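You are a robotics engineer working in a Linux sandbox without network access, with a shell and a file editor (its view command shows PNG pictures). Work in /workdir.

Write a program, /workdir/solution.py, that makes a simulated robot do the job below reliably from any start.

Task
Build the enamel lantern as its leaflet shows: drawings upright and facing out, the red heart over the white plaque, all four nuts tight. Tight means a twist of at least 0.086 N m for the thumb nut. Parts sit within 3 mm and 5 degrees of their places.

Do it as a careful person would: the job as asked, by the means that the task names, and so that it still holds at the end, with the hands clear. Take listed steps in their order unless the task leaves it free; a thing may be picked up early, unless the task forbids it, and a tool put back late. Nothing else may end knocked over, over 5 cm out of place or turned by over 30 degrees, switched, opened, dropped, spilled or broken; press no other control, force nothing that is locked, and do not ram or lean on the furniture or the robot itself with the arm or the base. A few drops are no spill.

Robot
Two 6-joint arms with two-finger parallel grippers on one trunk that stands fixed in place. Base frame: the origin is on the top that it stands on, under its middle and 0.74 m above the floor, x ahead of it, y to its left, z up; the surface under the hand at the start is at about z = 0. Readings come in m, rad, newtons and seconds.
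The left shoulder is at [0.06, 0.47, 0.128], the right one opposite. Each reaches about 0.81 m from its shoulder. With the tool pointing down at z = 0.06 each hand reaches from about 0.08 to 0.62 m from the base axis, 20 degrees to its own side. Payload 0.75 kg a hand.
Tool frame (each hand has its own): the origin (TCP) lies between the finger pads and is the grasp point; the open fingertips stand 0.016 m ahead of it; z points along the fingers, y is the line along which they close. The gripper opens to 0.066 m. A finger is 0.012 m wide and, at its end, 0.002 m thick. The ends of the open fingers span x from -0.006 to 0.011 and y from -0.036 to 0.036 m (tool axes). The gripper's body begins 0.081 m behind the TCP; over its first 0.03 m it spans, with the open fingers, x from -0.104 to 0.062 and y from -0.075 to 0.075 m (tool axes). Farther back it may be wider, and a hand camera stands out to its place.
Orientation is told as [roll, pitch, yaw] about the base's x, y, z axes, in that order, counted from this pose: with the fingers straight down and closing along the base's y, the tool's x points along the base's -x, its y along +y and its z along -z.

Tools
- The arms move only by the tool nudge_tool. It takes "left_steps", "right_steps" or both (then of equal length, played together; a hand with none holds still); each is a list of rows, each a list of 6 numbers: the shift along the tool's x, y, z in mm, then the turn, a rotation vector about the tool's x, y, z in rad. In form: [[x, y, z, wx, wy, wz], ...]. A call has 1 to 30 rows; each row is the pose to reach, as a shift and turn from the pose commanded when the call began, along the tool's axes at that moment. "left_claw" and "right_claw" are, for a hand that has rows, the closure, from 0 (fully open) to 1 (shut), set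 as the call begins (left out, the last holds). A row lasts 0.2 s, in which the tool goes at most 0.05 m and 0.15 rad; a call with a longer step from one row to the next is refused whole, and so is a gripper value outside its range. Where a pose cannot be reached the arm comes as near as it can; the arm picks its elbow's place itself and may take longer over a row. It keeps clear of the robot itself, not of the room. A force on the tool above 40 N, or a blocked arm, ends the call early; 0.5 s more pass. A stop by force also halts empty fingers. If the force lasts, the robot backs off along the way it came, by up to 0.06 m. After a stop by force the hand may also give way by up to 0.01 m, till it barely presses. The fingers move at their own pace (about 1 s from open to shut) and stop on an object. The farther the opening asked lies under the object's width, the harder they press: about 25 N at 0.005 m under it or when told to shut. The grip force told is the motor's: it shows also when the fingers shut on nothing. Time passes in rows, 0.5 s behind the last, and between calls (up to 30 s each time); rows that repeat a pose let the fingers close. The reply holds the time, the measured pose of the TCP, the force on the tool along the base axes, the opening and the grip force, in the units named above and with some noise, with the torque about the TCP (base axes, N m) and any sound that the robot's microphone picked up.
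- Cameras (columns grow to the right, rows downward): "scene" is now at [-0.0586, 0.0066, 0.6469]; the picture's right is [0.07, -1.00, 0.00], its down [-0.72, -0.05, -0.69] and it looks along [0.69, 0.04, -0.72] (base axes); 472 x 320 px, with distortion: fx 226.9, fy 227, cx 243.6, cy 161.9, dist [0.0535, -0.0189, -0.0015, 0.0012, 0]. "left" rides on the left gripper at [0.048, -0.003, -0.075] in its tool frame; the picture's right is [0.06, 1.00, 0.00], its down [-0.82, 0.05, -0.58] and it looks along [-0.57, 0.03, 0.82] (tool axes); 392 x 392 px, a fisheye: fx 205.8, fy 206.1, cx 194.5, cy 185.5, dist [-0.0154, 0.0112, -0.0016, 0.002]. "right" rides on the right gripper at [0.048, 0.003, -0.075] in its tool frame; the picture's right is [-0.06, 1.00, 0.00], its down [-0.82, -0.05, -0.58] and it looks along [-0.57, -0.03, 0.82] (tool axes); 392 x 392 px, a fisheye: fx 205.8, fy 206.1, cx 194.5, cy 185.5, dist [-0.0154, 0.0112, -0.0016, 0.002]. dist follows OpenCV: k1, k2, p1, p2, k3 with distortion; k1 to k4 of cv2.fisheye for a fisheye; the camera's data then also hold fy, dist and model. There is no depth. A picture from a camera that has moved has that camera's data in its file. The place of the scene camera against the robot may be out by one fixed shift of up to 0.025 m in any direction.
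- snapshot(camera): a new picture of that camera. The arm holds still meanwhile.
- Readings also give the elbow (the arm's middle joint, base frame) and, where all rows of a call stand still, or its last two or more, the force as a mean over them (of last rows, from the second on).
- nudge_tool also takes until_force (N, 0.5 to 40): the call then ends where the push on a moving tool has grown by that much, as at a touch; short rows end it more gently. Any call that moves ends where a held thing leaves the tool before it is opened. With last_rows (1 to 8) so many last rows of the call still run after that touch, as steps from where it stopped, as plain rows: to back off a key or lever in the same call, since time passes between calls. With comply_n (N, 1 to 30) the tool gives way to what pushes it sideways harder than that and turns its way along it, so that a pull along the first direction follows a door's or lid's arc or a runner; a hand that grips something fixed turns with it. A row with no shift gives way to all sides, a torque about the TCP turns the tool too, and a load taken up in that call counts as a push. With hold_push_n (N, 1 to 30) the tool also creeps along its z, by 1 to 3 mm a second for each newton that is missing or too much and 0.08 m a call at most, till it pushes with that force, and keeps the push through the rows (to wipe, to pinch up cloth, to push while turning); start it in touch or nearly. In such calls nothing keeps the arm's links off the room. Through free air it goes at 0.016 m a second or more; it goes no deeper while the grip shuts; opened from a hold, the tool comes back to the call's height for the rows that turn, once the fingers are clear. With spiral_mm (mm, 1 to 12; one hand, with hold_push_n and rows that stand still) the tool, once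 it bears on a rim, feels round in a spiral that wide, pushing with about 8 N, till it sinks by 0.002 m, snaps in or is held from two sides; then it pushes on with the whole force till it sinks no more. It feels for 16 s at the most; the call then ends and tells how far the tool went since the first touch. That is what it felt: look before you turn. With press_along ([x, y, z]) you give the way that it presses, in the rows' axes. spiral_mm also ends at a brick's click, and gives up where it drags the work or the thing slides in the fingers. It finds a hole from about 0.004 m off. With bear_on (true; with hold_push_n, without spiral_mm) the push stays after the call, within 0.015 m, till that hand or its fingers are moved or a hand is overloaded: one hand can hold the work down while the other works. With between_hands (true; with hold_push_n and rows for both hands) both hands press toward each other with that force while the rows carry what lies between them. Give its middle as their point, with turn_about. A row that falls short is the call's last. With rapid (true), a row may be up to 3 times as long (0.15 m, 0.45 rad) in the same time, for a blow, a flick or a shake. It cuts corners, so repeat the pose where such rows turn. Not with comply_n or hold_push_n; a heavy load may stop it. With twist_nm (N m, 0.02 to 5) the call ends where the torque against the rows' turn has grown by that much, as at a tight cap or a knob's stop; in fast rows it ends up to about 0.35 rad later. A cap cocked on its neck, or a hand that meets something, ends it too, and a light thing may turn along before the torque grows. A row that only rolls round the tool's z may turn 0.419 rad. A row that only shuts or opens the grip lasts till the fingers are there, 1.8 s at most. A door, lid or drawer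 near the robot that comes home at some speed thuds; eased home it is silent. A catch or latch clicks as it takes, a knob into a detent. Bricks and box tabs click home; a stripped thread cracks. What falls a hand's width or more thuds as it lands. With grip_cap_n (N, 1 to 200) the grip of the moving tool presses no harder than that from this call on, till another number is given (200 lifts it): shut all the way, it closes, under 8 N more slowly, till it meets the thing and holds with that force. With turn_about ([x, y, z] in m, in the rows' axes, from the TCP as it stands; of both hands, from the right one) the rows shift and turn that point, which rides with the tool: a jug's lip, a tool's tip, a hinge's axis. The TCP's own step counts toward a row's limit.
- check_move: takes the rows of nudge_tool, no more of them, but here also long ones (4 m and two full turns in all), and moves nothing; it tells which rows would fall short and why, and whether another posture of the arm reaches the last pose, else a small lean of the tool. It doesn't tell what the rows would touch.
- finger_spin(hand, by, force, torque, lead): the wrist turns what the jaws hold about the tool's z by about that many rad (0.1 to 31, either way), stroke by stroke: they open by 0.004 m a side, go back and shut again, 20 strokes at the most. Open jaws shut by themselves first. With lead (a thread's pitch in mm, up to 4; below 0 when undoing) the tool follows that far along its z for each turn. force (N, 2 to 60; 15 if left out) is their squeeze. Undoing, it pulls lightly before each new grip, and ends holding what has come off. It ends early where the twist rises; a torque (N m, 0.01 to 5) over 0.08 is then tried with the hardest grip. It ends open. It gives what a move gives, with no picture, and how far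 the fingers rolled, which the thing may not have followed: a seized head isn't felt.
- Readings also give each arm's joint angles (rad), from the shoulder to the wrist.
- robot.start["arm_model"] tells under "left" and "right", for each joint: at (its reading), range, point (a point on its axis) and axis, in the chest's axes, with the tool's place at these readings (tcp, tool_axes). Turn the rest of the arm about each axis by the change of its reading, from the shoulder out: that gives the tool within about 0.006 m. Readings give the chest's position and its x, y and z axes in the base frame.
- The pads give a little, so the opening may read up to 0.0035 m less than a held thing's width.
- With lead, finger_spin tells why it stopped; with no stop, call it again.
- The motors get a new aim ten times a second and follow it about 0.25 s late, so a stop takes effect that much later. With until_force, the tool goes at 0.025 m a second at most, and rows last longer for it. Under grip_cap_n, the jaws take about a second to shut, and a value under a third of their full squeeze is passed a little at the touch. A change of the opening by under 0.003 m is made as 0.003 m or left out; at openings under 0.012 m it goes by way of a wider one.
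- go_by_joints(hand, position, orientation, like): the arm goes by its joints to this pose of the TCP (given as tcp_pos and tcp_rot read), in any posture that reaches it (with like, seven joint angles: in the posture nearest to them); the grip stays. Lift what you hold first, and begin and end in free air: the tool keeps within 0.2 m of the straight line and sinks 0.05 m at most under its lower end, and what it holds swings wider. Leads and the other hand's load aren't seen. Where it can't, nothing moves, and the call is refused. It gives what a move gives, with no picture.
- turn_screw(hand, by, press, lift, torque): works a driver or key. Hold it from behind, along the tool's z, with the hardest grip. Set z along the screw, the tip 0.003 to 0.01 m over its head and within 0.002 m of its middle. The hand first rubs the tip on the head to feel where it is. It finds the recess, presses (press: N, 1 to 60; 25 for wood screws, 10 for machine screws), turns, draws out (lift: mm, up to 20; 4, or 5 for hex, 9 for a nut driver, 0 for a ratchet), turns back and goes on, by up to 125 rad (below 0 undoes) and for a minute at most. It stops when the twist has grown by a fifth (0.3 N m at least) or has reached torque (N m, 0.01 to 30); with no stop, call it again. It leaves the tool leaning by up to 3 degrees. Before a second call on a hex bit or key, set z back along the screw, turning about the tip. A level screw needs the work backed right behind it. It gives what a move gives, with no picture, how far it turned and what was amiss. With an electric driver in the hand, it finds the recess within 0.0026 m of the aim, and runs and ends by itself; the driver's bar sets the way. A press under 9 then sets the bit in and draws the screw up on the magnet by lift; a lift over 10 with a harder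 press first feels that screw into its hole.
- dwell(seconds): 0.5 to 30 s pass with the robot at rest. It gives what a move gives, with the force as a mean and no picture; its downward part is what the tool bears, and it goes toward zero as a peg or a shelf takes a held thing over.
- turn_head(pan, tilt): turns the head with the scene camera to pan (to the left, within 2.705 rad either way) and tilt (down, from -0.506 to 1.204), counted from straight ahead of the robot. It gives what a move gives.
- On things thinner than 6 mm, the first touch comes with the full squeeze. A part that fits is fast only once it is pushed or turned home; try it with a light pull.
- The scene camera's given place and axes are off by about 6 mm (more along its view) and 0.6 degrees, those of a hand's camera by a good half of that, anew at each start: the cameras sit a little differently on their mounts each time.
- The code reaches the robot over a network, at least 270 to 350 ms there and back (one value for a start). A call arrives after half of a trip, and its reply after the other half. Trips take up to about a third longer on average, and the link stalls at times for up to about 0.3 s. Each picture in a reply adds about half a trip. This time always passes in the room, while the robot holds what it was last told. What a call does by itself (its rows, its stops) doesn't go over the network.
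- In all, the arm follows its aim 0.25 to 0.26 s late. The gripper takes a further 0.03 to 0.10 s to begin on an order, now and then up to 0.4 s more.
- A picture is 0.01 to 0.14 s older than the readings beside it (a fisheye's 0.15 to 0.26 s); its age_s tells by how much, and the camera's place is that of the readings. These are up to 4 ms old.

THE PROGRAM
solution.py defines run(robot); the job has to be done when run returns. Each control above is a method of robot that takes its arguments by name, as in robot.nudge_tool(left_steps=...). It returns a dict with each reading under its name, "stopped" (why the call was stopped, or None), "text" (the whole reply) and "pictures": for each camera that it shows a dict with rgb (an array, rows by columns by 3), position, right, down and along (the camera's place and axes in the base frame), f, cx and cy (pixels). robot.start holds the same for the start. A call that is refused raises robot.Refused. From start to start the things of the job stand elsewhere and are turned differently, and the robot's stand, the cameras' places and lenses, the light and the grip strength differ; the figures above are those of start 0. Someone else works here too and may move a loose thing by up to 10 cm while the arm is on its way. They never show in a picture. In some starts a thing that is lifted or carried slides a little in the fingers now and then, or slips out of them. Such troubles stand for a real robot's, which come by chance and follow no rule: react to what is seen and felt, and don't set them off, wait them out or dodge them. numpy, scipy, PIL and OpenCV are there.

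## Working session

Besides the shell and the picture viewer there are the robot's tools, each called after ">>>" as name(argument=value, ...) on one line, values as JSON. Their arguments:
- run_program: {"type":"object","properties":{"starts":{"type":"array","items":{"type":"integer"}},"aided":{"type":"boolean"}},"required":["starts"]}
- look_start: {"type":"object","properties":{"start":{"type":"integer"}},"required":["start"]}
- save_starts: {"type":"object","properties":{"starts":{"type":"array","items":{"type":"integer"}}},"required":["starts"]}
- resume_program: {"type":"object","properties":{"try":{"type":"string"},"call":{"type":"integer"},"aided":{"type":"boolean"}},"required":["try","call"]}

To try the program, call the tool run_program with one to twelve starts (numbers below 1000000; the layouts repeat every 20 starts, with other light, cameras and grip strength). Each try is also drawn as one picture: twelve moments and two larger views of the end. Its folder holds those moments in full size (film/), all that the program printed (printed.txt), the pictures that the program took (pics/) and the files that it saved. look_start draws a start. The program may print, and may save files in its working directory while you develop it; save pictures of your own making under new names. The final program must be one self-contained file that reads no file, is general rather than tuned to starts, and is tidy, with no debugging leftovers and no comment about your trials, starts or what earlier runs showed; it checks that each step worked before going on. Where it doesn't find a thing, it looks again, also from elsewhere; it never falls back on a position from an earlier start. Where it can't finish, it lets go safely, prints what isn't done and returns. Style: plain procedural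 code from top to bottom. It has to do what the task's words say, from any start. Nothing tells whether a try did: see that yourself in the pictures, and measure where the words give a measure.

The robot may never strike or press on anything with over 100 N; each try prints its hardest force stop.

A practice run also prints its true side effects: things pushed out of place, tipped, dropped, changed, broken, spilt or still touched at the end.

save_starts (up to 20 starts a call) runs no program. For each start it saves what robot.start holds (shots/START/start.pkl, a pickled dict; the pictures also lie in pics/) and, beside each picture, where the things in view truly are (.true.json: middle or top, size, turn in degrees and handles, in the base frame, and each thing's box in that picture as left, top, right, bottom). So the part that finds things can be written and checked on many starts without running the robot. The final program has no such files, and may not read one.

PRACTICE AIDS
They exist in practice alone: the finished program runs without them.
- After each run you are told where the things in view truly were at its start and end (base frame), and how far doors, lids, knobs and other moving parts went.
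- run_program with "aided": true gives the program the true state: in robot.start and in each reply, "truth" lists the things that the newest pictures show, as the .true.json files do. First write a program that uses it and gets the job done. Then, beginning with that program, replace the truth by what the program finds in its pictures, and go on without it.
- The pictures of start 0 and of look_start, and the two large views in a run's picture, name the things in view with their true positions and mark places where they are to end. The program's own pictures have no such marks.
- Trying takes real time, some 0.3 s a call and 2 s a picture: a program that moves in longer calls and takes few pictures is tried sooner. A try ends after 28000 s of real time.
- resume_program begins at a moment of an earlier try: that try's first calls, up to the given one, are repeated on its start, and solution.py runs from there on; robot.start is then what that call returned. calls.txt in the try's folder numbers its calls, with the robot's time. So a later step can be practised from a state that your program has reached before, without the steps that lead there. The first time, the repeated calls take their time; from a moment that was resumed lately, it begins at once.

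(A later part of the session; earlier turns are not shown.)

```bash
cd /workdir; cat dev/src/d_*.py
```

```text
# ---------------------------------------------------------------- seeing

def finger_points(hand, points, side):
    return (np.array(points) * MM + [0, ARMS[hand]["opening"] / 2, 0]) * [1, side, 1]


def blind_spots(pic, hand):
    """The pixels of a hand's picture that show fingers or lie outside the lens."""
    height, width = pic["rgb"].shape[:2]
    v, u = np.mgrid[:height, :width]
    mask = ((np.hypot(u - pic["cx"], v - pic["cy"]) > pic["f"]) | (v > 0.86 * height)).astype(np.uint8)
    for owner, side, piece in product(HANDS, (1, -1), FINGER_PIECES):
        P = carry(inverse(where(hand + " lens")) @ where(owner), finger_points(owner, piece, side))
        if owner == hand or P[:, 2].min() > 0:
            P = P + np.linspace(0, 0.5, 5)[:, None, None, None] * (P[:, None] - P)
            cv2.fillConvexPoly(mask, cv2.convexHull(project(pic, P.reshape(-1, 3)).round().astype(np.int32)), 1)
    return cv2.dilate(mask, np.ones((5, 5))) > 0


def prepare(camera, pic):
    """Readies a picture for measuring; its lens frame takes up the small errors that belong to it alone."""
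    if camera == "scene":
        attach("scene lens", "scene mount", from_axes(pic["position"], [pic["right"], pic["down"], pic["along"]]),
               [0.1] * 3 + [0.5] * 3)
        blind = np.zeros(pic["rgb"].shape[:2], bool)
    else:
        attach(camera + " lens", camera + " mount", np.eye(4), [0.05] * 3 + [0.6] * 3)
        blind = blind_spots(pic, camera)
    return dict(pic, lens=camera + " lens", blind=blind, image=cv2.GaussianBlur(pic["rgb"].astype(np.float32), (0, 0), 0.6))


def picture(camera):
    return prepare(camera, STATE["robot"].snapshot(camera=camera)["pictures"][camera])


def in_picture(pic, M, edges):
    """Edge points of a frame at pose M: their pixels, their normals there and how they move with the frame."""
    lens = where(pic["lens"])
    R, P = lens[:3, :3], carry(M, edges[:, :3])
    local = carry(inverse(lens), P)
    uv = project(pic, local)
    slope = np.stack([(project(pic, local + 1e-6 * R[k]) - uv) / 1e-6 for k in range(3)], 2)
    tangent = np.einsum("nij,nj->ni", slope, edges[:, 3:] @ M[:3, :3].T)
    normal = unit(tangent)[:, ::-1] * [-1, 1]
    slope = np.einsum("ni,nij->nj", normal, slope)
    return dict(uv=uv, normal=normal, slope=np.c_[slope, np.cross(P - M[:3, 3], slope)], depth=norm(local),
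                weight=np.minimum(1.5 * norm(tangent) * norm(local) / pic["f"], 1) * (local[:, 2] > 0))


def only(edges, keep):
    return {key: value[keep] for key, value in edges.items()}


def finger_edges(pic, hand):
    lines = [line(*finger_points(hand, ends, side)[::side], 2 * MM) for side in (1, -1) for ends in FINGER_EDGES]
    edges = in_picture(pic, where(hand), np.vstack(lines))
    return dict(edges, step=np.full((len(edges["uv"]), 3), -0.577))


def part_edges(pic, name):
    """The visible edge points of a part, with the step in colour that each should show."""
    poses, lens = all_poses(), where(pic["lens"])
    eye = lens[:3, 3]
    edges = outline(FRAMES[name]["solids"], carry(inverse(poses[name]), eye))
    edges = in_picture(pic, poses[name], edges)
    size = np.array(pic["blind"].shape[::-1])
    u, v = np.clip(edges["uv"].round(), 0, size - 1).astype(int).T
    edges = only(edges, (edges["uv"] > 4).all(1) & (edges["uv"] < size - 5).all(1) & (edges["weight"] > 0.2) & ~pic["blind"][v, u])
    if not len(edges["uv"]):
        return edges
    across = np.vstack([edges["uv"] + k * edges["normal"] for k in (-1.1, -0.1, 0.1, 1.1)])
    depth, owner, colour = cast(poses, eye, rays(pic, across) @ lens[:3, :3].T)
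    tones = np.log(colour + 20).reshape(4, -1, 3)
    step, blurred = tones[2] - tones[1], tones[3] - tones[0]
    in_sight = (depth.reshape(4, -1)[1:3].max(0) > 0.995 * edges["depth"]) & (owner.reshape(4, -1)[1:3] == name).any(0)
    return only(dict(edges, step=unit(blurred)), in_sight & (norm(blurred) > 0.3) & (norm(blurred - step) < 0.7 * norm(blurred)))


def edge_peaks(image, edges, reach):
    """For each expected edge point the best steps across it: offsets in pixels and strengths up to 1."""
    s = np.arange(-reach - 1, reach + 1.01, 0.5)
    normal = edges["normal"]
    grid = edges["uv"][:, None] + s[:, None] * normal[:, None]
    profile = 0
    for k in (-1, 0, 1):
        q = (grid + k * normal[:, None, ::-1] * [1, -1]).astype(np.float32)
        profile = profile + cv2.remap(image, q[..., 0], q[..., 1], cv2.INTER_CUBIC, borderMode=cv2.BORDER_REPLICATE) / 3
    shade = edges["step"].mean(1, keepdims=True)
    hue = edges["step"] - shade
    rise = profile[:, 2:] - profile[:, :-2]
    tint = norm(np.cross(profile[:, 2:], profile[:, :-2])) / (cv2.blur(norm(profile), (13, 1))[:, 1:-1] + 1)
    size = np.hypot(norm(rise), tint * (1 + 6 * norm(hue)[:, None]))
    a, b, c = size[:, :-2], size[:, 1:-1], size[:, 2:]
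    offset = s[2:-2] + 0.25 * (a - c) / np.minimum(a - 2 * b + c, -1e-6)
    change = rise[:, 1:-1] / (profile[:, 2:-2] + 25)
    strength = np.hypot(1.7 * np.maximum(change.mean(2) * np.sign(shade), 0),
                        2.5 * np.maximum(np.einsum("nkc,nc->nk", change, hue / (norm(hue)[:, None] + 0.03)), 0))
    strength = np.where((b >= a) & (b > c), strength, 0)
    best = np.argsort(-strength, 1)[:, :2 + reach // 8]
    offset, strength = np.take_along_axis(offset, best, 1), np.take_along_axis(strength, best, 1)
    return np.where(strength > 0, offset, 99), strength ** 2 / (strength ** 2 + 0.06 ** 2) * edges["weight"][:, None]


def best_match(J, offset, strength, start, tries):
    """The unknowns (standard normal beforehand) that lay most edge points on a step; also weights and fits."""
    count, size = J.shape
    X = np.vstack([start, RANDOM.normal(size=(tries, size)) * RANDOM.uniform(0.3, 1.6, (tries, 1))])
    wide = ((3, 40), (2.5, 30), (2, 20), (1.5, 15), (1.1, 10), (0.8, 8)) if tries else ()
    rows = np.arange(count)
    offset, strength = offset.astype(np.float32), strength.astype(np.float32)
    for width, keep in wide + ((0.8, 5), (0.6, 3), (0.5, 1), (0.5, 1), (0.5, 1)):
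        fits = strength / (1 + ((offset - (X @ J.T).astype(np.float32)[..., None]) / width) ** 2)
        top = fits.max(2)
        i = np.argsort(0.5 * (X * X).sum(1) - top.sum(1))[:keep]
        pick = fits[i].argmax(2)
        weight = top[i] ** 2 / np.maximum(strength[rows, pick], 1e-6) / width ** 2 / 4
        X = np.linalg.solve((J.T * weight[:, None]) @ J + np.eye(size), ((weight * offset[rows, pick]) @ J)[..., None])[..., 0]
    return X[0], weight[0], top[i[0]]


def measure(pic, name, least=0.45):
    """Lays a part (or a hand's fingers) on the picture. Returns the share of its edges that fit, and learns from it if that is enough."""
    H = relative(name, pic["lens"])
    shared = STATE["cov"] @ H.T
    size = max([solid["half"].max() for solid in FRAMES[name]["solids"]], default=np.inf)
    depth = difference(where(name), where(pic["lens"])) * [1, 1, 1, 0, 0, 0] * 0.2 * MM / size
    root = np.linalg.cholesky(H @ shared + np.outer(depth, depth) + np.diag((np.array([0.08] * 3 + [0.7] * 3) * MM) ** 2))
    gain = np.linalg.solve(root, shared.T).T
    before, x, score = STATE["mean"].copy(), np.zeros(6), 0.0
    for most, tries in ((36, 500), (5, 30), (2, 0)):
        edges = finger_edges(pic, name) if name in ARMS else part_edges(pic, name)
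        if len(edges["uv"]) < 10:
            STATE["mean"] = before
            return 0.0
        J = edges["slope"] @ root
        reach = int(np.clip(3.5 * np.percentile(norm(J), 90) + 2, 2, most))
        offset, strength = edge_peaks(pic["image"], edges, reach)
        x, weight, top = best_match(J, offset + (J @ x)[:, None], strength, x, min(tries, 4 * reach * reach))
        STATE["mean"] = before + gain @ x
        score = top.sum() / edges["weight"].sum()
    if score < least:
        STATE["mean"] = before
    else:
        STATE["cov"] -= gain @ (np.eye(6) - np.linalg.inv(J.T * weight @ J + np.eye(6))) @ gain.T
    return score


def patches(pic, name):
    """Places where the picture, laid flat, shows a patch like the part's, the clearest first."""
    z, height, radius, contrast = LOOKS[kind(name)]
    x, y = np.mgrid[0.0:0.58:0.0025, -0.5:0.55:0.0025]
    points = np.dstack([x, y, (z + height) * MM + 0 * x])
    uv = project(pic, carry(inverse(where(pic["lens"])), points)).astype(np.float32)
    c = np.log(pic["image"] + 12)
    layers = np.dstack([c[..., 1], c[..., 0] - c[..., 1], c[..., 1] - c[..., 2], np.ones_like(c[..., 0])])
    flat = cv2.remap(layers * ~pic["blind"][..., None], uv[..., 0], uv[..., 1], cv2.INTER_LINEAR)
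    length = 22 * (name in ENAMELS)
    n = int((1.5 * radius + 6 + length) / 2.5)
    dx, dy = 2.5 * np.abs(np.mgrid[-n:n + 1, -n:n + 1])
    d = np.hypot(dx, np.maximum(dy - length, 0))
    inner, outer = [cv2.filter2D(flat, -1, zone / zone.sum()) for zone in (d < radius, (d > 1.15 * radius + 3) & (d <= 1.5 * radius + 6))]
    seen = (inner / (inner[..., 3:] + 1e-6) - outer / (outer[..., 3:] + 1e-6))[..., :3] / [0.1, 0.035, 0.04]
    wanted = np.array(contrast) / [0.1, 0.035, 0.04]
    amount = seen @ wanted / (wanted @ wanted)
    fit = np.minimum(amount, 0.8 + 0.2 * amount) - 0.8 * norm(seen - amount[..., None] * wanted) / norm(wanted)
    fit = np.where((inner[..., 3] > 0.7) & (outer[..., 3] > 0.5), fit, 0)
    peaks = (fit >= cv2.dilate(fit, np.ones((n, n)))) & (fit > 0.25)
    order = np.argsort(-fit[peaks])[:30]
    return points[peaks][order] - [0, 0, height * MM], fit[peaks][order]


def suppose(pic, name, M):
    """Sets a part down at about this pose, as seen from the picture's lens."""
    turn = [0, 0, 0] if kind(name) in ROUND else [0, 50 * (name in ENAMELS), 80]
    attach(name, None, M, [100, 100, 3 if kind(name) in ROUND else 0.5] + turn)
    FRAMES[name]["solids"] = RACKED.get(name, SHAPES[kind(name)])
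    observe(relative(name, pic["lens"])[:2], np.zeros(2), [4 + LOOKS[kind(name)][1] / 4] * 2)


def find(pic, name):
    """Seeks a part anywhere in the picture, apart from where other parts are known to be. Tells whether it was found."""
    FRAMES.get(name, {}).update(solids=[])
    others = {other: M for other, M in all_poses().items() if other in PARTS and FRAMES[other]["parent"] != name}
    eye = where(pic["lens"])[:3, 3]
    least = 0.5 if kind(name) == "nut" else 0.38
    best, most = None, 0.0
    for spot, clearness in zip(*patches(pic, name)):
        middle = spot + [0, 0, LOOKS[kind(name)][1] * MM]
        nearby = unit(middle + np.r_[np.zeros((1, 3)), 0.005 * np.eye(3)[:2], -0.005 * np.eye(3)[:2]] - eye)
        if (cast(others, eye, nearby)[1] != "table").sum() > 2 or clearness < most:
            continue
        suppose(pic, name, pose(spot))
        before = remember()
        score = measure(pic, name, 0)
        if score > least and score ** 2 * clearness > most and all(norm(M[:2, 3] - where(name)[:2, 3]) > 0.016 for M in others.values()):
            best, most = upright(*where(name)[:2, 3], spot[2], heading(where(name))), score ** 2 * clearness
        recall(before)
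        FRAMES[name]["solids"] = []
    if best is not None:
        suppose(pic, name, best)
        measure(pic, name, least)
    return best is not None


def follow_up(pic, name, loose, little, much):
    """Measures a part whose frame (loose) has shifted by a little since the last look, or perhaps by much or by more."""
    fade(loose, 1, little)
    before = remember()
    best, after = measure(pic, name), remember()
    for times in (1, 3):
        if times == 1 or best < 0.62:
            recall(before)
            fade(loose, 1, np.array(much) * times)
            score = measure(pic, name)
            if score > max(best + 0.04, 0.45):
                best, after = score, remember()
    recall(after)
    return best
```

```bash
cd /workdir; cat dev/src/e_*.py dev/src/f_*.py
```

```text
# ---------------------------------------------------------------- moving the arms

JOINTS = [0, 1, 3, 4, 5, 6]
DOWN = np.diag([-1.0, 1, -1])
OPEN = 0.066
FRICTION = np.array([5, 10, 5, 2, 1.5, 3]) * MM
BACK_OFF = np.array([12, -16, -16, -16, 20, 16]) * MM
SLACK = np.array([0.4] * 3 + [1.5] * 3)


def read_pose(reading, hand):
    return pose(reading[hand + "_tcp_pos"], Rotation.from_euler("xyz", reading[hand + "_tcp_rot"]).as_matrix() @ DOWN)


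def take_reading(reading):
    STATE["reading"] = reading
    for hand, arm in ARMS.items():
        q = np.array(reading[hand + "_joint angles"])[JOINTS]
        exact = solve(forward, hand, read_pose(reading, hand), q)
        q = q if exact is None or np.abs(exact - q).max() > 0.05 else exact
        kept = np.exp(-norm(q - arm.get("q", q)) / 0.8 - min(20 * norm(q - arm.get("q", q)), 0.2))
        fade(hand, kept, SLACK * np.sqrt(1 - kept ** 2))
        arm.update(q=q, opening=reading[hand + "_opening"])


def set_up(robot):
    start = robot.start
    FRAMES.clear()
    STATE.update(robot=robot, mean=np.zeros(0), cov=np.zeros((0, 0)))
    attach("trunk", None, np.eye(4), np.zeros(6))
    attach("scene mount", None, np.eye(4), [12, 12, 12, 8, 8, 8])
    chest = from_axes(start["chest position"], start["chest axes"])
    for hand, side in zip(HANDS, (1, -1)):
        model = start["arm_model"][hand]
        ARMS[hand] = dict(axes=unit(np.array(model["axis"])[JOINTS]) @ chest[:3, :3].T,
                          points=carry(chest, np.array(model["point"])[JOINTS]), at=np.array(model["at"])[JOINTS],
                          range=np.array(model["range"])[JOINTS], tool=chest @ from_axes(model["tcp"], model["tool_axes"]),
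                          slot=reserve([15, 10, 10, 50, 40, 60, 15, 15, 5, 5, 4, 6, 6]), side=side, aim=read_pose(start, hand),
                          lag=np.c_[np.zeros(6), FRICTION], lag_cov=np.eye(2) * (FRICTION / 3)[:, None, None] ** 2, held=None)
        attach(hand, None, np.eye(4), SLACK)
        axes = [(0.05996 * side, 0.9982, 0), (-0.8167, 0.04912 * side, -0.57494), (-0.57391, 0.03438 * side, 0.8182)]
        attach(hand + " mount", hand, from_axes((0.048, -0.00288 * side, -0.075), axes), [3.5, 3.5, 3.5, 5, 5, 5])
    take_reading(start)


def lose(hand):
    name, ARMS[hand]["held"] = ARMS[hand]["held"], None
    FRAMES[name].update(parent=None, solids=[])
    raise RuntimeError("the %s is no longer in the %s hand" % (kind(name), hand))


def play(hand, aims, **options):
    """Runs the tool through these aims, which are poses as the motors read them. Tells whether nothing stopped it."""
    arm = ARMS[hand]
    rows = [arm["aim"]]
    for M in aims:
        start, step = rows[-1], difference(M, rows[-1])
        n = int(max(norm(step[:3]) / 0.048, norm(step[3:]) / 0.13)) + 1
        rows += [shifted(start, step * k / n) for k in range(1, n + 1)]
    for i in range(1, len(rows), 20):
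        steps = [(difference(inverse(arm["aim"]) @ M, np.eye(4)) * [1000, 1000, 1000, 1, 1, 1]).tolist() for M in rows[i:i + 20]]
        reading = STATE["robot"].nudge_tool(**{hand + "_steps": steps}, **options)
        take_reading(reading)
        arm["aim"] = rows[i:i + 20][-1]
        if reading["stopped"] or any("out of reach" in key for key in reading):
            arm["aim"] = read_pose(reading, hand)
            if arm["held"] and "left the tool" in str(reading["stopped"]):
                lose(hand)
            return False
    return True


def follow(hand, path, learn=True, rest=True, **options):
    """Takes the joints along a path. Each is aimed past it by its sag and its friction, which are learnt in free air.

    With rest, the aim goes back to the middle of the friction band at the end, so that the joints do not creep on.
    """
    arm = ARMS[hand]
    start, path = arm["q"], np.array(path)
    ways = np.clip(np.diff(np.vstack([start, path]), axis=0) / 2e-4, -1, 1)
    aims = list(path + arm["lag"][:, 0] + arm["lag"][:, 1] * ways)
    aims += [aims[-1], aims[-1], path[-1] + arm["lag"][:, 0]] if rest else []
    done = play(hand, [forward(hand, q)[0] for q in aims], **options)
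    moved = min(norm(path[-1] - start), 0.6) + 0.01
    arm["lag_cov"] += np.diag([0.015 ** 2, 0.001 ** 2]) * moved ** 1.5
    for j in np.flatnonzero(np.abs(ways[-1]) == 1) if done and learn and rest else ():
        shared = arm["lag_cov"][j] @ [1, ways[-1, j]]
        gain = shared / (shared @ [1, ways[-1, j]] + 0.0025 ** 2)
        arm["lag"][j] += gain * np.clip(path[-1, j] - arm["q"][j], -0.025, 0.025)
        arm["lag_cov"][j] -= np.outer(gain, shared)
    return done


def joints_for(hand, goal, near=None):
    """Joint angles that truly bring the tool to the goal, or None where they would come too near their limits."""
    arm = ARMS[hand]
    if near is None:
        out = goal[:2, 3] - 0.2 * goal[:2, 2] - arm["points"][0, :2]
        bearing = np.arctan2(out[1], out[0])
        near = np.array([-arm["side"] * bearing, 0.3, 1.2, 0, 1.4, arm["side"] * wrapped(heading(goal @ pose(R=DOWN)) - bearing)])
    error = STATE["mean"][FRAMES[hand]["slot"]]
    q = solve(true_forward, hand, goal @ inverse(pose(error[:3], rot(error[3:]))), near)
    low, high = arm["range"].T + [[0.1, 0.1, 0.37, 0.1, 2.0, 0.08], [-0.08] * 6]
    return q if q is not None and (low < q).all() and (q < high).all() else None


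def reach(hand, goal, near=None):
    q = joints_for(hand, goal, near)
    if q is None:
        raise RuntimeError("the %s hand cannot reach %s" % (hand, goal[:3, 3].round(3)))
    return q


def glide(hand, goal, pace=0.008, **options):
    """Moves the tool along a straight line, at most this far in a row and more slowly at both ends."""
    start, path = where(hand), [ARMS[hand]["q"]]
    step = difference(goal, start)
    n = int(1.5 * max(norm(step[:3]) / pace, norm(step[3:]) / 0.1)) + 1
    for t in np.arange(1, n + 1) / n:
        path.append(reach(hand, shifted(start, step * t * t * (3 - 2 * t)), path[-1]))
    return follow(hand, path[1:], **options)


def settle(hand, goal):
    """Backs every joint off, which lifts the tool, and eases it in at the goal: joints that stick cannot make small steps."""
    q = reach(hand, goal, ARMS[hand]["q"])
    follow(hand, [q + BACK_OFF * share for share in (0.7, 1, 0.8, 0.6, 0.45, 0.3, 0.2, 0.12, 0.06, 0.02, 0)])


def dip_way(hand, name):
    """How a held part moves, for each metre down, and how far the shoulder turns for that."""
    way = at_point(forward(hand, ARMS[hand]["q"])[1], where(name)[:3, 3])[:, 1]
    return -way / way[2], -1 / way[2]


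def dip(hand, name, depth):
    """Lowers a held part by the shoulder alone, so that the other joints stay stuck where they are."""
    turn = np.eye(6)[1] * dip_way(hand, name)[1] * depth
    follow(hand, [ARMS[hand]["q"] + turn * t for t in np.linspace(0, 1, int(abs(depth) / 0.002) + 2)[1:]], learn=False)


def set_opening(hand, opening, squeeze=200):
    closure = float(np.clip(1 - opening / OPEN, 0, 1))
    play(hand, [ARMS[hand]["aim"]] * 5, grip_cap_n=squeeze, **{hand + "_claw": closure})


def hand_points(opening):
    """Points on the hand's fingers, camera and body, in the tool's axes."""
    fingers = np.array([a + (b - a) * t for piece in np.array(FINGER_PIECES) for i, a in enumerate(piece) for b in piece[:i]
                        for t in np.linspace(0, 1, int(norm(b - a) / 8) + 2)]) + [0, opening / MM / 2, 0]
    body = np.mgrid[-104:63:8.3, -75:76:7.5, -111:-80:30].reshape(3, -1).T
    camera = np.mgrid[35:66:6, -18:19:6, -68:-67].reshape(3, -1).T
    return np.vstack([fingers, fingers * [1, -1, 1], body, camera]) * MM


def arm_points(hand, q, opening):
    """Points on the hand, and on the middle line of the wrist and the forearm."""
    M, J = forward(hand, q)
    elbow, wrist = [np.linalg.lstsq(np.vstack([np.cross(np.eye(3), J[3:, j]).T for j in pair]), J[:3, pair].T.ravel(), rcond=None)[0]
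                    for pair in ([2, 3], [4, 5])]
    return carry(M, hand_points(opening)), np.vstack([np.linspace(carry(M, (0, 0, -0.11)), wrist, 8), np.linspace(wrist, elbow, 16)])


def clearance(points, poses):
    """The least distance from these points to the table and to the parts at these poses."""
    least = points[:, 2].min()
    for name, M in poses.items():
        near = carry(inverse(M), points[norm(points[:, :2] - M[:2, 3]) < 0.13])
        least = min([least] + [distance(solid, near).min() for solid in FRAMES[name]["solids"] if len(near)])
    return least


def travel(hand, goal, **options):
    """Swings the arm to the goal in an arch that is high enough for the hand and what it holds."""
    arm = ARMS[hand]
    start, end, poses = arm["q"], reach(hand, goal), all_poses()
    points = hand_points(max(arm["opening"], 0.04))
    if arm["held"]:
        M = inverse(where(hand)) @ poses.pop(arm["held"])
        points = np.vstack([points] + [carry(M, solid["edges"][:, :3]) for solid in FRAMES[arm["held"]]["solids"]])
    n = int(1.5 * np.abs((end - start) * [0.5, 0.5, 0.4, 0.35, 0.35, 0.33]).max() / 0.045) + 2
    t = np.arange(1, n + 1)[:, None] / n
    t = t * t * (3 - 2 * t)
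    ends = min(clearance(carry(M, points), poses) for M in (where(hand), goal))
    for arch in np.arange(0, 0.5, 0.06):
        path = start + (end - start) * t - arch * np.eye(6)[1] * np.sin(np.pi * t) ** 0.7
        if all(clearance(carry(true_forward(hand, q)[0], points), poses) > min(0.025, 0.8 * ends) for q in path):
            break
    if not follow(hand, path, **options):
        raise RuntimeError("the %s arm was stopped on its way" % hand)


def tool_pose(x, y, z, yaw=0.0, lean=0.0):
    """The tool pointing down and turned by yaw; with lean, its camera's side is the lower one."""
    return pose((x, y, z), rot((0, 0, yaw)) @ rot((0, -lean, 0)) @ DOWN)


def park(hand):
    x, y, _ = ARMS[hand]["points"][0]
    ARMS[hand]["watching"] = False
    if norm(where(hand)[:2, 3] - [x + 0.25, y]) > 0.03:
        travel(hand, tool_pose(x + 0.25, y, 0.26), rest=False)
# ---------------------------------------------------------------- finding the kit

def known(name):
    return bool(FRAMES.get(name, {}).get("solids"))


def loose_parts():
    return [name for name in PARTS[1:] if not FRAMES.get(name, {}).get("parent")]


def look_round(wanted):
    """Finds all loose parts anew from the head. What is wanted and not seen from there, the hands look for."""
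    for hand in HANDS:
        park(hand)
    pic = picture("scene")
    for name in loose_parts():
        FRAMES.get(name, {}).update(solids=[])
    if not known("base") or follow_up(pic, "base", "base", STILL, MOVED) < 0.45:
        find(pic, "base")
    for name in loose_parts():
        find(pic, name)
    for x, y in ((0.2, 0.12), (0.35, 0.15), (0.3, 0.33), (0.15, 0.25)):
        for hand in HANDS:
            if all(known(name) for name in wanted):
                return
            travel(hand, tool_pose(x, y * ARMS[hand]["side"], 0.2, -0.8 * ARMS[hand]["side"], -0.2))
            pic = picture(hand)
            for name in wanted:
                known(name) or find(pic, name)
            park(hand)


def survey():
    """Finds the parts, then takes the measure of both arms on the base and its neighbours."""
    for hand in HANDS:
        measure(prepare(hand, STATE["robot"].start["pictures"][hand]), hand)
    for hand in HANDS:
        park(hand)
        for opening in (0.02, OPEN):
            set_opening(hand, opening)
            measure(picture(hand), hand)
    look_round(PARTS)
    for hand in HANDS:
        x, y, _ = where("base")[:3, 3]
        side = ARMS[hand]["side"]
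        for dx, dy, z, yaw, lean in ((0, 0.06, 0.2, -0.9, 0.2), (0.02, 0.14, 0.16, 0.0, 0.0), (0, 0.06, 0.15, -1.57, 0.4)):
            travel(hand, tool_pose(x + dx, y + side * dy, z, side * yaw, lean))
            pic = picture(hand)
            for name in ("base", "frame", *POSTS):
                measure(pic, name, 0.55)
        park(hand)
    turn = heading(where("base"))
    for rack, parts in (("stand", POSTS), ("rack", ENAMELS)):
        attach(rack, None, upright(*np.mean([where(name)[:3, 3] for name in parts], 0), turn), np.zeros(6))
```

```bash
cd /workdir; cat dev/src/g_*.py dev/src/z_*.py
```

```text
# ---------------------------------------------------------------- taking and fitting a part

STILL = [0.05, 0.05, 0, 0, 0, 0.5]
MOVED = [4, 4, 0, 0, 0, 50]
CREEP = [0.1, 0.02, 0.1, 0.7, 3, 0.7]
SLIP = [2, 0.05, 2, 2, 80, 2]


def grip_on(name, turn, lean):
    """The tool's pose in the part's frame."""
    y, z = GRIPS[kind(name)]["at"]
    return upright(0, 0, 0, turn) @ tool_pose(0, y * MM, z * MM, 0, lean) @ pose(-PADS)


def jaws_for(name):
    return min((GRIPS[kind(name)]["width"] + 16) * MM, OPEN)


def effort(hand, name, tool, height):
    """What it costs to have the tool at this pose and to come down to it from that height: infinite if it cannot be."""
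    top = joints_for(hand, raised(tool, height))
    if top is None or joints_for(hand, tool, top) is None:
        return np.inf
    poses = {other: M for other, M in all_poses().items() if other != name}
    room = min(clearance(carry(raised(tool, h), hand_points(jaws_for(name))), poses) for h in (0, 0.015, 0.03))
    stretch = norm(tool[:2, 3] - ARMS[hand]["points"][0, :2])
    strain = 0.15 * abs(top[5]) + 0.3 * abs(top[3]) + max(0.7 - top[2], 0) + 4 * max(stretch - 0.5, 0)
    return np.inf if room < 0.0015 else strain + 150 * max(0.008 - room, 0)


def approach_height(name, seat):
    return max(GRIPS[kind(name)]["mouth"] + 20, ROD_TOP + 12 - seat[2, 3] / MM) * MM


def plan(name, seat, hands=HANDS):
    """The best hand and grip for taking a part to its seat, and the seat turned to suit them; or None."""
    rules, best, least = GRIPS[kind(name)], None, np.inf
    turns = np.array([-0.5, 0.5]) * np.pi if name in ENAMELS else np.arange(rules["turns"]) * 2 * np.pi / rules["turns"]
    for hand in hands:
        for rank, lean in enumerate(rules["leans"]):
            take = np.array([effort(hand, name, where(name) @ grip_on(name, turn, lean), 0.045) for turn in turns])
            if np.isinf(take.min()) or least < 0.5 * rank:
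                continue
            give = np.array([effort(hand, name, where("base") @ seat @ grip_on(name, turn, lean), approach_height(name, seat)) for turn in turns])
            a, b = [(take + give).argmin()] * 2 if name in ENAMELS else (take.argmin(), give.argmin())
            if take[a] + give[b] + 0.5 * rank < least:
                least = take[a] + give[b] + 0.5 * rank
                best = hand, grip_on(name, turns[a], lean), seat @ upright(0, 0, 0, turns[b] - turns[a])
    return best


def look_at(hand, name):
    if follow_up(picture(hand), name, name, STILL, MOVED) < 0.45:
        raise RuntimeError("the %s is not where it was" % kind(name))


def pick(name, hand, grip):
    """Looks at the part on the way down, grips it and lifts it. A panel is looked at from the front, as it is all edge from above."""
    rules, arm = GRIPS[kind(name)], ARMS[hand]
    park(OTHER[hand])
    view = pose((-0.015, 0, 0)) @ grip_on(name, 0, 0.15) if name in ENAMELS else grip
    travel(hand, raised(where(name) @ view, 0.045), **{hand + "_claw": 0.0})
    look_at(hand, name)
    (travel if name in ENAMELS else glide)(hand, raised(where(name) @ grip, 0.022), **{hand + "_claw": 1 - jaws_for(name) / OPEN})
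    if name not in ENAMELS:
        look_at(hand, name)
    glide(hand, where(name) @ grip, pace=0.005)
    for _ in range(3):
        if norm(difference(where(name) @ grip, where(hand))[:3]) > 0.0016:
            settle(hand, where(name) @ grip)
    before = where(name)
    set_opening(hand, 0, rules["squeeze"])
    if abs(arm["opening"] / MM - rules["width"] + 1.5) > 3.5:
        raise RuntimeError("the grip on the %s is not right" % kind(name))
    attach(hand + " grip", hand, pose(PADS), [0.7, 0.2, 0.7, 6, 15, 6])
    held = inverse(where(hand)) @ before
    attach(name, hand + " grip", pose(-PADS) @ shifted(held, difference(inverse(grip), held) * [0, 1, 0, 1, 0, 1]), np.zeros(6))
    FRAMES[name]["solids"] = SHAPES[kind(name)]
    arm.update(held=name, taken=where(hand))
    glide(hand, raised(where(hand), 0.045), pace=0.006)
    if name not in ENAMELS:
        follow_up(picture(hand), name, hand + " grip", CREEP, SLIP)


def bring(hand, goal):
    """The tool's pose that has the held part at the goal."""
    return goal @ inverse(where(ARMS[hand]["held"])) @ where(hand)


def seat_of(name):
    """Where a part belongs. A panel's seat follows the two posts whose grooves take it."""
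    M = where("base") @ SEATS[name]
    if name not in ENAMELS:
        return M
    shifts = []
    for end in carry(M, [(0, -0.034, 0.07), (0, 0.034, 0.07)]):
        post = min(POSTS, key=lambda post: norm(where(post)[:2, 3] - end[:2]))
        shifts.append((carry(where(post) @ inverse(seat_of(post)), end) - end) @ M[:3, :3])
    return M @ upright(*np.mean(shifts, 0)[:2], 0, (shifts[0][0] - shifts[1][0]) / 0.068)


def off_seat(name):
    return difference(where(name), seat_of(name))


def viewpoints(hand):
    """Poses from which the other hand sees the held part from the side, clear of this hand; the best first."""
    name, other = ARMS[hand]["held"], OTHER[hand]
    mouth = raised(seat_of(name), GRIPS[kind(name)]["mouth"] * MM)
    ways = [ARMS[hand]["q"], reach(hand, bring(hand, raised(mouth, -0.012)), ARMS[hand]["q"])]
    body, bones = [cKDTree(np.vstack(points)) for points in zip(*[arm_points(hand, q, 0.03) for q in ways])]
    poses, found = all_poses(), []
    for yaw, lean, far in product(np.arange(-2.1, 0.1, 0.26) * ARMS[other]["side"], (0.75, 0.95), (0.16, 0.18, 0.2, 0.23, 0.26)):
        M = tool_pose(0, 0, 0, yaw, lean)
        M[:3, 3] = mouth[:3, 3] - carry(M @ FRAMES[other + " mount"]["local"], (0, -0.15 * far, far))
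        q = joints_for(other, M)
        if q is None:
            continue
        points, middle = arm_points(other, q, OPEN)
        gaps = [tree.query(P)[0].min() - girth for tree, P, girth in ((body, points, 0), (bones, points, 0.04), (body, middle, 0.04), (bones, middle, 0.08))]
        if min(gaps) > 0.03 and clearance(points, poses) > 0.02 and clearance(middle, poses) > 0.06:
            askew = np.arccos(abs(where(hand)[:2, 1] @ [np.cos(yaw), np.sin(yaw)]))
            found.append((max(askew, 0.3) ** 2 + 8 * far + 0.2 * abs(q[3]), M))
    return [M for _, M in sorted(found, key=lambda item: item[0])]


def watch(hand):
    """Brings the other hand's camera to where it sees the held part from the side."""
    travel(OTHER[hand], viewpoints(hand)[0], **{OTHER[hand] + "_claw": 0.0})
    ARMS[OTHER[hand]]["watching"] = True


def sight(hand):
    """Measures the lantern so far and the held part in new pictures. Tells whether the part was seen."""
    name, best = ARMS[hand]["held"], 0.0
    slip = np.array(SLIP) * (0.1 if name == "cup" and off_seat(name)[2] < 0.03 else 1)
    for camera in [OTHER[hand]] * ARMS[OTHER[hand]].get("watching", False) + [hand]:
        pic = picture(camera)
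        follow_up(pic, "base", "base", STILL, MOVED)
        for other in ("frame", *POSTS):
            if FRAMES[other]["parent"] == "base":
                measure(pic, other, 0.55)
        if camera == hand and name in ENAMELS:
            measure(pic, name)
        else:
            best = max(best, follow_up(pic, name, hand + " grip", CREEP, slip))
    return best > 0.45


def line_up(hand, height):
    """Holds the part at this height, looking and correcting until a dip would take it into its seat. Tells whether it got so far."""
    name = ARMS[hand]["held"]
    rules = GRIPS[kind(name)]
    for tries in range(12):
        if not sight(hand):
            return False
        slant = dip_way(hand, name)[0] * [1, 1, 0, 0, 0, 0] * (height - rules["mouth"] * MM)
        goal = shifted(raised(seat_of(name), height), -slant)
        miss = difference(goal, where(name))
        log("line_up", name, miss * 1000, "sd", np.sqrt(np.diag(relative(name, "base") @ STATE["cov"] @ relative(name, "base").T)) * 1000)
        aside = norm(miss[:2]) + abs(miss[5]) * SHAPES[kind(name)][0]["half"][1] * (kind(name) not in ROUND)
        if aside < (0.5 + 0.1 * tries) * rules["play"] * MM and abs(miss[2]) < 0.002 and norm(miss[3:5]) < 0.02:
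            return True
        settle(hand, bring(hand, goal))
    return False


def let_go(hand, parent, local, spread):
    """Opens the fingers on a part that now rests on its parent, and lifts the hand off it."""
    name = ARMS[hand]["held"]
    set_opening(hand, min(jaws_for(name), ARMS[hand]["opening"] + 0.012))
    attach(name, parent, local, spread)
    ARMS[hand]["held"] = None
    glide(hand, raised(where(hand), 0.025), pace=0.006)


def enter(hand):
    """Lines the held part up over its seat and dips it, again and again if need be. Tells whether it went in."""
    name = ARMS[hand]["held"]
    mouth, high = GRIPS[kind(name)]["mouth"] * MM, approach_height(name, SEATS[name])
    depth = min(mouth + 0.002, 0.007)
    travel(hand, bring(hand, raised(seat_of(name), high)))
    if name in ENAMELS:
        watch(hand)
    for _ in range(8):
        if sight(hand):
            glide(hand, bring(hand, raised(seat_of(name), mouth + 0.014)), pace=0.015)
            if line_up(hand, mouth + 0.0035):
                dip(hand, name, off_seat(name)[2] - mouth + depth)
                log("dipped", (off_seat(name)[2] - mouth) * 1000)
                if sight(hand) and off_seat(name)[2] < mouth - min(depth / 2, mouth - 0.0012):
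                    log("seen", (off_seat(name)[2] - mouth) * 1000, off_seat(name) * 1000)
                    return True
                log("seen NOT IN", (off_seat(name)[2] - mouth) * 1000, off_seat(name) * 1000)
        glide(hand, raised(where(hand), high + RANDOM.uniform(0, 0.015) - off_seat(name)[2]), pace=0.01)
    return False


def insert(hand):
    """Takes the held part home. Tells whether it got there."""
    name = ARMS[hand]["held"]
    if not enter(hand):
        raise KeyError("the %s would not enter its seat" % kind(name))
    park(OTHER[hand])
    while off_seat(name)[2] > 0.011:
        aim = max(off_seat(name)[2] - 0.025, 0.008)
        glide(hand, bring(hand, raised(seat_of(name), aim)), pace=0.005)
        log("down", off_seat(name) * 1000)
        if off_seat(name)[2] > aim + 0.004:
            raise KeyError("the %s stuck on its way down" % kind(name))
    glide(hand, bring(hand, raised(seat_of(name), -0.002)), pace=0.002, learn=False)
    log("home", off_seat(name) * 1000)
    let_go(hand, "base", SEATS[name], [0.5, 0.5, 0.1, 3, 3, 30 * (kind(name) == "post")])
    pic = picture(hand)
    follow_up(pic, "base", "base", STILL, MOVED)
    follow_up(pic, name, name, np.zeros(6), [1, 1, 3, 30, 30, 30])
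    log("placed", off_seat(name) * 1000)
    glide(hand, raised(where(hand), max(0.14 - where(hand)[2, 3], 0.005)), pace=0.02, rest=False)
# ---------------------------------------------------------------- the job

def steps():
    """The leaflet's steps: which parts may serve, and their seat on the base."""
    return [(["cup"], pose((0, 0, RECESS_FLOOR * MM))), (["light"], pose((0, 0, (RECESS_FLOOR + 1) * MM))),
            *[(POSTS, pose((x * MM, y * MM, POCKET_FLOOR * MM))) for x, y in CORNERS],
            *[([name], upright(0, 0, (POST_TOP - 70) * MM, side * np.pi / 2) @ pose((-PITCH * MM, 0, 0)))
              for name, side in (("yellow", 1), ("red", 0), ("blue", -1), ("green", 2))],
            (["frame"], pose((0, 0, POST_TOP * MM)))]


def clear_hands():
    """Puts back what a hand still holds, opens the fingers and lifts both hands out of the way."""
    for hand in sorted(HANDS, key=lambda hand: not ARMS[hand].get("watching")):
        arm = ARMS[hand]
        if arm["held"]:
            glide(hand, raised(where(hand), max(0.19 - where(hand)[2, 3], 0.01)))
            travel(hand, raised(arm["taken"], 0.045))
            glide(hand, arm["taken"], pace=0.004, learn=False)
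            let_go(hand, None, where(arm["held"]), MOVED)
        set_opening(hand, min(arm["opening"] + 0.01, OPEN))
        glide(hand, raised(where(hand), np.clip(0.14 - where(hand)[2, 3], 0.005, 0.05)), pace=0.015)
        park(hand)


def fit(names, seat):
    """Fits one of these parts to the seat, beginning anew where something goes wrong. Returns its name."""
    for attempt in range(5):
        try:
            free = [name for name in names if name in loose_parts()]
            if attempt or not any(map(known, free)):
                look_round(free)
            name = max(filter(known, free), key=lambda name: where(name)[1, 3])
            hand, grip, SEATS[name] = plan(name, seat)
            log("plan", name, hand, difference(where(name) @ grip, pose(R=DOWN)) * 1000)
            pick(name, hand, grip)
            insert(hand)
            return name
        except RuntimeError as trouble:
            print(trouble)
            log("FAIL", trouble)
            clear_hands()
    raise RuntimeError("could not fit the " + kind(names[0]))


def run(robot):
    set_up(robot)
    survey()
    for names, seat in steps():
        fit(names, seat)
```

```bash
cd /workdir; cat dev/wrap.py dev/sol_steps.py dev/lg.sh dev/ov.py dev/ovc.py dev/t_plan.py dev/t_view.py; ls runs; ls shots | head -50
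```

```text
"""dev wrapper: logging, overlays, checkpoints"""
import sys,os,pickle,time,copy,glob,traceback
sys.path.insert(0,'/workdir/dev')
import numpy as np, cv2
import lantern as L
import dbg
np.set_printoptions(precision=1,suppress=True,linewidth=220)
NM={'base':'lantern base','frame':'top frame','post':'grooved post','cup':'candle cup','light':'tea light','nut':'thumb nut','dome':'copper dome','red':'red heart panel','blue':'blue flower panel','green':'green leaf panel','yellow':'yellow star panel'}
G=dict(n=0,t=0,truth=None,pic=None,depth=0)
LOG=open('log.txt','w',buffering=1)
def log(*a): print('[%d %.0fs]'%(G['n'],G['t']),*a,file=LOG)
L.log=log
class Proxy:
    def __init__(s,r): s._r=r; s.start=r.start; s.Refused=r.Refused
    def __getattr__(s,k):
        f=getattr(s._r,k)
        def g(**kw):
            flush(); r=f(**kw); G['n']+=1; G['t']=r.get('time_s',G['t'])
            if 'truth' in r: G['truth']=r['truth']
            x=[(a,r[a]) for a in r if 'reach' in a or 'sound' in a or 'heard' in a or 'left the' in a]
            if r.get('stopped') or x: log('!!',k,r.get('stopped'),x)
            if k not in('nudge_tool','snapshot'): log(k,kw,'\n'+'\n'.join(l for l in r['text'].split('\n') if not any(w in l for w in('chest','elbow','joint angles','head pan'))))
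            return r
        return g
def state(): return dict(S={k:v for k,v in L.STATE.items() if k!='robot'},F=L.FRAMES,A=L.ARMS,E=L.SEATS,n=G['n'])
def restore(d,robot=None):
    L.STATE.clear(); L.STATE.update(d['S'],robot=robot); L.FRAMES.clear(); L.FRAMES.update(d['F']); L.ARMS.clear(); L.ARMS.update(d['A']); G['n']=d['n']; L.SEATS.update(d.get('E',{}))
    for n,f in L.FRAMES.items():
        if f['solids']: f['solids']=L.RACKED[n] if n in L.RACKED and not f['parent'] else L.SHAPES[L.kind(n)]
def dump(obj,path):
    keep={n:f['solids'] for n,f in L.FRAMES.items()}
    for f in L.FRAMES.values(): f['solids']=[1] if f['solids'] else []
    pickle.dump(obj,open(path,'wb'))
    for n,f in L.FRAMES.items(): f['solids']=keep[n]
def flush():
    if G['pic'] is None: return
    pic,cam,sc=G['pic']; G['pic']=None
    log('pic',cam,' '.join('%s=%.2f'%(n.replace(' ',''),v) for n,v in sc.items()))
    os.makedirs('ov',exist_ok=True); dump(dict(state(),cam=cam,pic=dict({k:v for k,v in pic.items() if k not in('image','blind','rgb')},png=cv2.imencode('.png',pic['rgb'])[1]),names=list(sc)),'ov/%03d.pkl'%G['n'])
def truth_err(names):
    out=[]; B=L.where('base')
    for n in names:
        if not L.known(n) or not G['truth']: continue
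        p=L.where(n)[:3,3]; c=[t for t in G['truth'] if t['name']==NM[L.kind(n)]]
        if c:
            t=min(c,key=lambda t:L.norm(p[:2]-t['centre'][:2])); out.append('%s%s'%(n.replace(' ',''),np.r_[p[:2]-t['centre'][:2],p[2]-t['foot_top_z'][0]]*1000)+(str((t['centre'],t['foot_top_z'],t['yaw'],t['tilt'])) if len(names)<3 else ''))
    return ' '.join(out)
_pic,_measure,_follow=L.picture,L.measure,L.follow
def picture(cam):
    p=_pic(cam); G['pic']=(p,cam,{}); return p
def measure(pic,name,*a,**k):
    s=_measure(pic,name,*a,**k)
    if G['pic'] and s>0: G['pic'][2][name]=s
    return s
def follow(hand,path,**k):
    goal=L.forward(hand,path[-1])[0]; r=_follow(hand,path,**k); a=L.ARMS[hand]; who=sys._getframe(1).f_code.co_name
    log(who,hand[0],len(path),'at',L.where(hand)[:3,3]*1000,'miss',L.difference(L.forward(hand,a['q'])[0],goal)[:3]*1000,'dq',(a['q']-path[-1])*1000,'F',np.array(L.STATE['reading'][hand+'_wrist_force']),'op %.1f'%(a['opening']*1000))
    return r
L.picture,L.measure,L.follow=picture,measure,follow
def checkpoint(tag):
    flush(); log('CHECKPOINT',tag); dump(dict(state(),tag=tag,t=G['t']),'ck_%s.pkl'%tag.replace(' ',''))
def begin(robot,resume=None):
    r=Proxy(robot); G['truth']=robot.start.get('truth')
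    if resume and robot.start.get('time_s',1)>0.01: restore(pickle.load(open('/workdir/runs/'+resume,'rb')),r)
    else: L.set_up(r)
    return r
import sys; sys.path.insert(0,'/workdir/dev')
from wrap import *
from lantern import *
RESUME='022_start9/ck_blue8.pkl'
N=3
def run(robot):
    r=begin(robot,RESUME); t0=time.process_time()
    try:
        if not known('base'): L.survey(); log(truth_err(L.PARTS))
        if RESUME and "fresh" in globals(): look_round([])
        done=sum(f['parent']=='base' for f in FRAMES.values())
        for i,(names,seat) in list(enumerate(steps()))[done:done+N]:
            checkpoint('%s%d'%(kind(names[0]),i)); n=L.fit(names,seat); log(truth_err(['base',n]))
        checkpoint('end'); log('cpu',time.process_time()-t0)
    except Exception: log(traceback.format_exc())
    flush()
#!/bin/bash
R=${1:-$(ls /workdir/runs | tail -1)}; echo $R
grep -E "${2:-line_up|seen|home|placed|CHECK|FAIL|!!|rror|^\[[0-9 s]*\] base|plan|cpu}" /workdir/runs/$R/log.txt | sed -E 's/ +/ /g; s/\[ /[/g' | cut -c1-${3:-150}
"""usage: ov.py run call,call,.. [f] [crop u0,v0,u1,v1] [raw]"""
import sys,glob,pickle,os; sys.path.insert(0,'/workdir/dev')
import numpy as np,cv2, lantern as L, dbg
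from mont import mont
np.set_printoptions(precision=2,suppress=True,linewidth=200)
def load(run,n):
    fs=sorted(glob.glob(f'/workdir/runs/{run}/ov/*.pkl'),key=lambda f:int(os.path.basename(f)[:-4])); ns=[int(os.path.basename(f)[:-4]) for f in fs]
    d=pickle.load(open(fs[ns.index(n)],'rb'))
    L.STATE.clear(); L.STATE.update(d['S']); L.FRAMES.clear(); L.FRAMES.update(d['F']); L.ARMS.clear(); L.ARMS.update(d['A'])
    L.SEATS.update(d.get('E',{}))
    for k,f in L.FRAMES.items():
        if f['solids']: f['solids']=L.RACKED[k] if k in L.RACKED and not f['parent'] else L.SHAPES[L.kind(k)]
    pic=d['pic']; pic['rgb']=cv2.imdecode(pic['png'],1)
    pic['image']=cv2.GaussianBlur(pic['rgb'].astype(np.float32),(0,0),0.6)
    pic['blind']=np.zeros(pic['rgb'].shape[:2],bool) if d['cam']=='scene' else L.blind_spots(pic,d['cam'])
    return pic,d
def calls(run): return sorted(int(os.path.basename(f)[:-4]) for f in glob.glob(f'/workdir/runs/{run}/ov/*.pkl'))
if __name__=='__main__':
    f=float(sys.argv[3]) if len(sys.argv)>3 else 2; ims=[]
    for item in sys.argv[2].split(','):
        run,n=(item.split(':') if ':' in item else (sys.argv[1],item))
        pic,d=load(run,int(n)); im=dbg.overlay(pic,[] if 'raw' in sys.argv else d['names'],f)
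        if d['cam']!='scene': im=np.ascontiguousarray(im[::-1,::-1])
        if len(sys.argv)>4 and ',' in sys.argv[4]: a=(np.array(eval(sys.argv[4]))*f).astype(int); im=np.ascontiguousarray(im[a[1]:a[3],a[0]:a[2]])
        cv2.putText(im,str(n),(5,20),0,.7,(255,255,0),2); ims.append(im)
    mont(ims,'/workdir/tmp/a.png',cols=min(len(ims),max(1,1700//ims[0].shape[1])),f=1,flip=False)
"""usage: ovc.py run call:name,... [size] [cols]; crops round a part: raw and overlay"""
import sys; sys.path.insert(0,'/workdir/dev')
from ov import *
def crop(pic,names,size,raw=False,margin=8):
    uv=np.vstack([L.in_picture(pic,L.where(n),np.vstack([s['edges'] for s in L.FRAMES[n]['solids']]))['uv'] for n in names[:1]]); uv=np.clip(uv,0,391)
    c=((uv.min(0)+uv.max(0))/2); r=(uv.max(0)-uv.min(0)).max()/2+margin; f=int(size/2/r)+1
    im=dbg.overlay(pic,[] if raw else names,f); im=cv2.copyMakeBorder(im,*[200*f]*4,0); a=((c-r+200)*f).astype(int); b=((c+r+200)*f).astype(int)
    return np.ascontiguousarray(cv2.resize(im[a[1]:b[1],a[0]:b[0]],(size,size),interpolation=cv2.INTER_AREA)[::-1,::-1])
if __name__=='__main__':
    ims=[]; size=int(sys.argv[3]) if len(sys.argv)>3 else 330
    for item in sys.argv[2].split(','):
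        *run,n,name=item.split(':'); pic,d=load(run[0] if run else sys.argv[1],int(n)); raw=name.endswith('!'); names=name.rstrip('!').replace('_',' ').split('+')
        im=crop(pic,names,size,raw); cv2.putText(im,n,(5,20),0,.6,(255,255,0),2); ims.append(im)
    mont(ims,'/workdir/tmp/a.png',cols=min(len(ims),int(sys.argv[4]) if len(sys.argv)>4 else 1600//size),f=1,flip=False)
import sys; sys.path.insert(0,'/workdir/dev')
import pickle,json,types,time; from lantern import *
np.set_printoptions(precision=2,suppress=True,linewidth=200)
NM={'base':'lantern base','frame':'top frame','post':'grooved post','cup':'candle cup','light':'tea light','nut':'thumb nut','dome':'copper dome','red':'red heart panel','blue':'blue flower panel','green':'green leaf panel','yellow':'yellow star panel'}
def world(s):
    st=pickle.load(open(f'/workdir/shots/{s}/start.pkl','rb')); T=json.load(open(f'/workdir/shots/{s}/pics/000_scene.true.json'))['things']
    set_up(types.SimpleNamespace(start=st))
    for k,nm in NM.items():
        for i,t in enumerate([t for t in T if t['name']==nm]):
            n=k+(' %d'%(i+1) if k in('post','nut') else ''); attach(n,None,upright(*t['centre'][:2],round(t['foot_top_z'][0],3)),[0]*6)
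    for rack, parts in (("stand", POSTS), ("rack", ENAMELS)): attach(rack, None, pose(np.mean([where(name)[:3, 3] for name in parts], 0)), np.zeros(6))
if __name__=='__main__':
  for s in eval(sys.argv[1]):
    world(s); out=[]; t0=time.time()
    seats=[('cup',pose((0,0,RECESS_FLOOR*MM))),('light',pose((0,0,(RECESS_FLOOR+1)*MM)))]
    seats+=[(n,pose((x*MM,y*MM,POCKET_FLOOR*MM))) for n,(x,y) in zip(sorted(POSTS,key=lambda n:-where(n)[1,3]),CORNERS)]
    seats+=[(n,upright(0,0,PLATE_TOP*MM,a*np.pi/2)@pose((-PITCH*MM,0,0))) for n,a in (('yellow',1),('red',0),('blue',-1),('green',2))]
    seats+=[('frame',pose((0,0,POST_TOP*MM)))]+[(n,pose((x*MM,y*MM,FRAME_TOP*MM))) for n,(x,y) in zip(NUTS[:3],CORNERS[1:])]+[('dome',pose((0,0,(FRAME_TOP-3)*MM)))]
    for n,seat in seats:
        p=plan(n,seat)
        out.append(n[:2]+(':%s%.1f/%.0f/%.0f'%(p[0][0],np.arccos(-p[1][2,2]),np.degrees(heading(where(n)@p[1]@pose(R=DOWN))),np.degrees(heading(p[2]@p[1]@pose(R=DOWN)))) if p else ':NONE')); attach(n,'base',seat,[0]*6)
    print(s,where('base')[:2,3],'%.0fs'%(time.time()-t0),' '.join(out))
import sys; sys.path.insert(0,'/workdir/dev')
from t_plan import *
for s in eval(sys.argv[1]):
    world(s); out=[]
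    if where('base')[0,3]>0.29: attach('base',None,pose((-min(0.042,where('base')[0,3]-0.28),0,0))@where('base'),[0]*6)
    for names,seat in steps():
        n=[m for m in names if m in loose_parts()]; n=max(n,key=lambda n:where(n)[1,3])
        if n in ENAMELS:
            p=plan(n,seat)
            if not p: out.append(n+':NONE'); continue
            hand,grip,SEATS[n]=p
            ARMS[hand]['q']=reach(hand,raised(where('base')@SEATS[n]@grip,approach_height(n,seat))); ARMS[hand]['held']=n
            attach(n,hand,inverse(grip),[0]*6); t0=time.time(); V=viewpoints(hand); 
            v=V[0] if V else None
            out.append('%s:%s lean%.1f yaw%.0f n=%d %s'%(n[:3],hand[0],np.arccos(-grip[2,2]),np.degrees(heading(SEATS[n]@grip@pose(R=DOWN))),len(V),'' if v is None else 'v%.0f d%.0f'%(np.degrees(heading(v@pose(R=DOWN))),1000*norm((v@FRAMES['left mount']['local'])[:3,3]-raised(seat_of(n),0.069)[:3,3]))))
        SEATS[n]=seat; attach(n,'base',seat,[0]*6)
    print(s,where('base')[:2,3],'%.1fs'%(time.time()-t0),' | '.join(out))
002_start1
003_start0
004_start0
005_start1
005_start4
005_start9
006_start1
006_start4
007_start0
007_start9
008_start9
009_start2
009_start8
010_start9
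011_start9
012_start9
013_start9
014_start9
015_start9
016_start9
017_start9
018_start9
019_start9
020_start9
021_start9
022_start9
023_start9
024_start9
0
1
10
11
12
13
14
15
16
17
18
19
2
3
4
5
6
7
8
9
```

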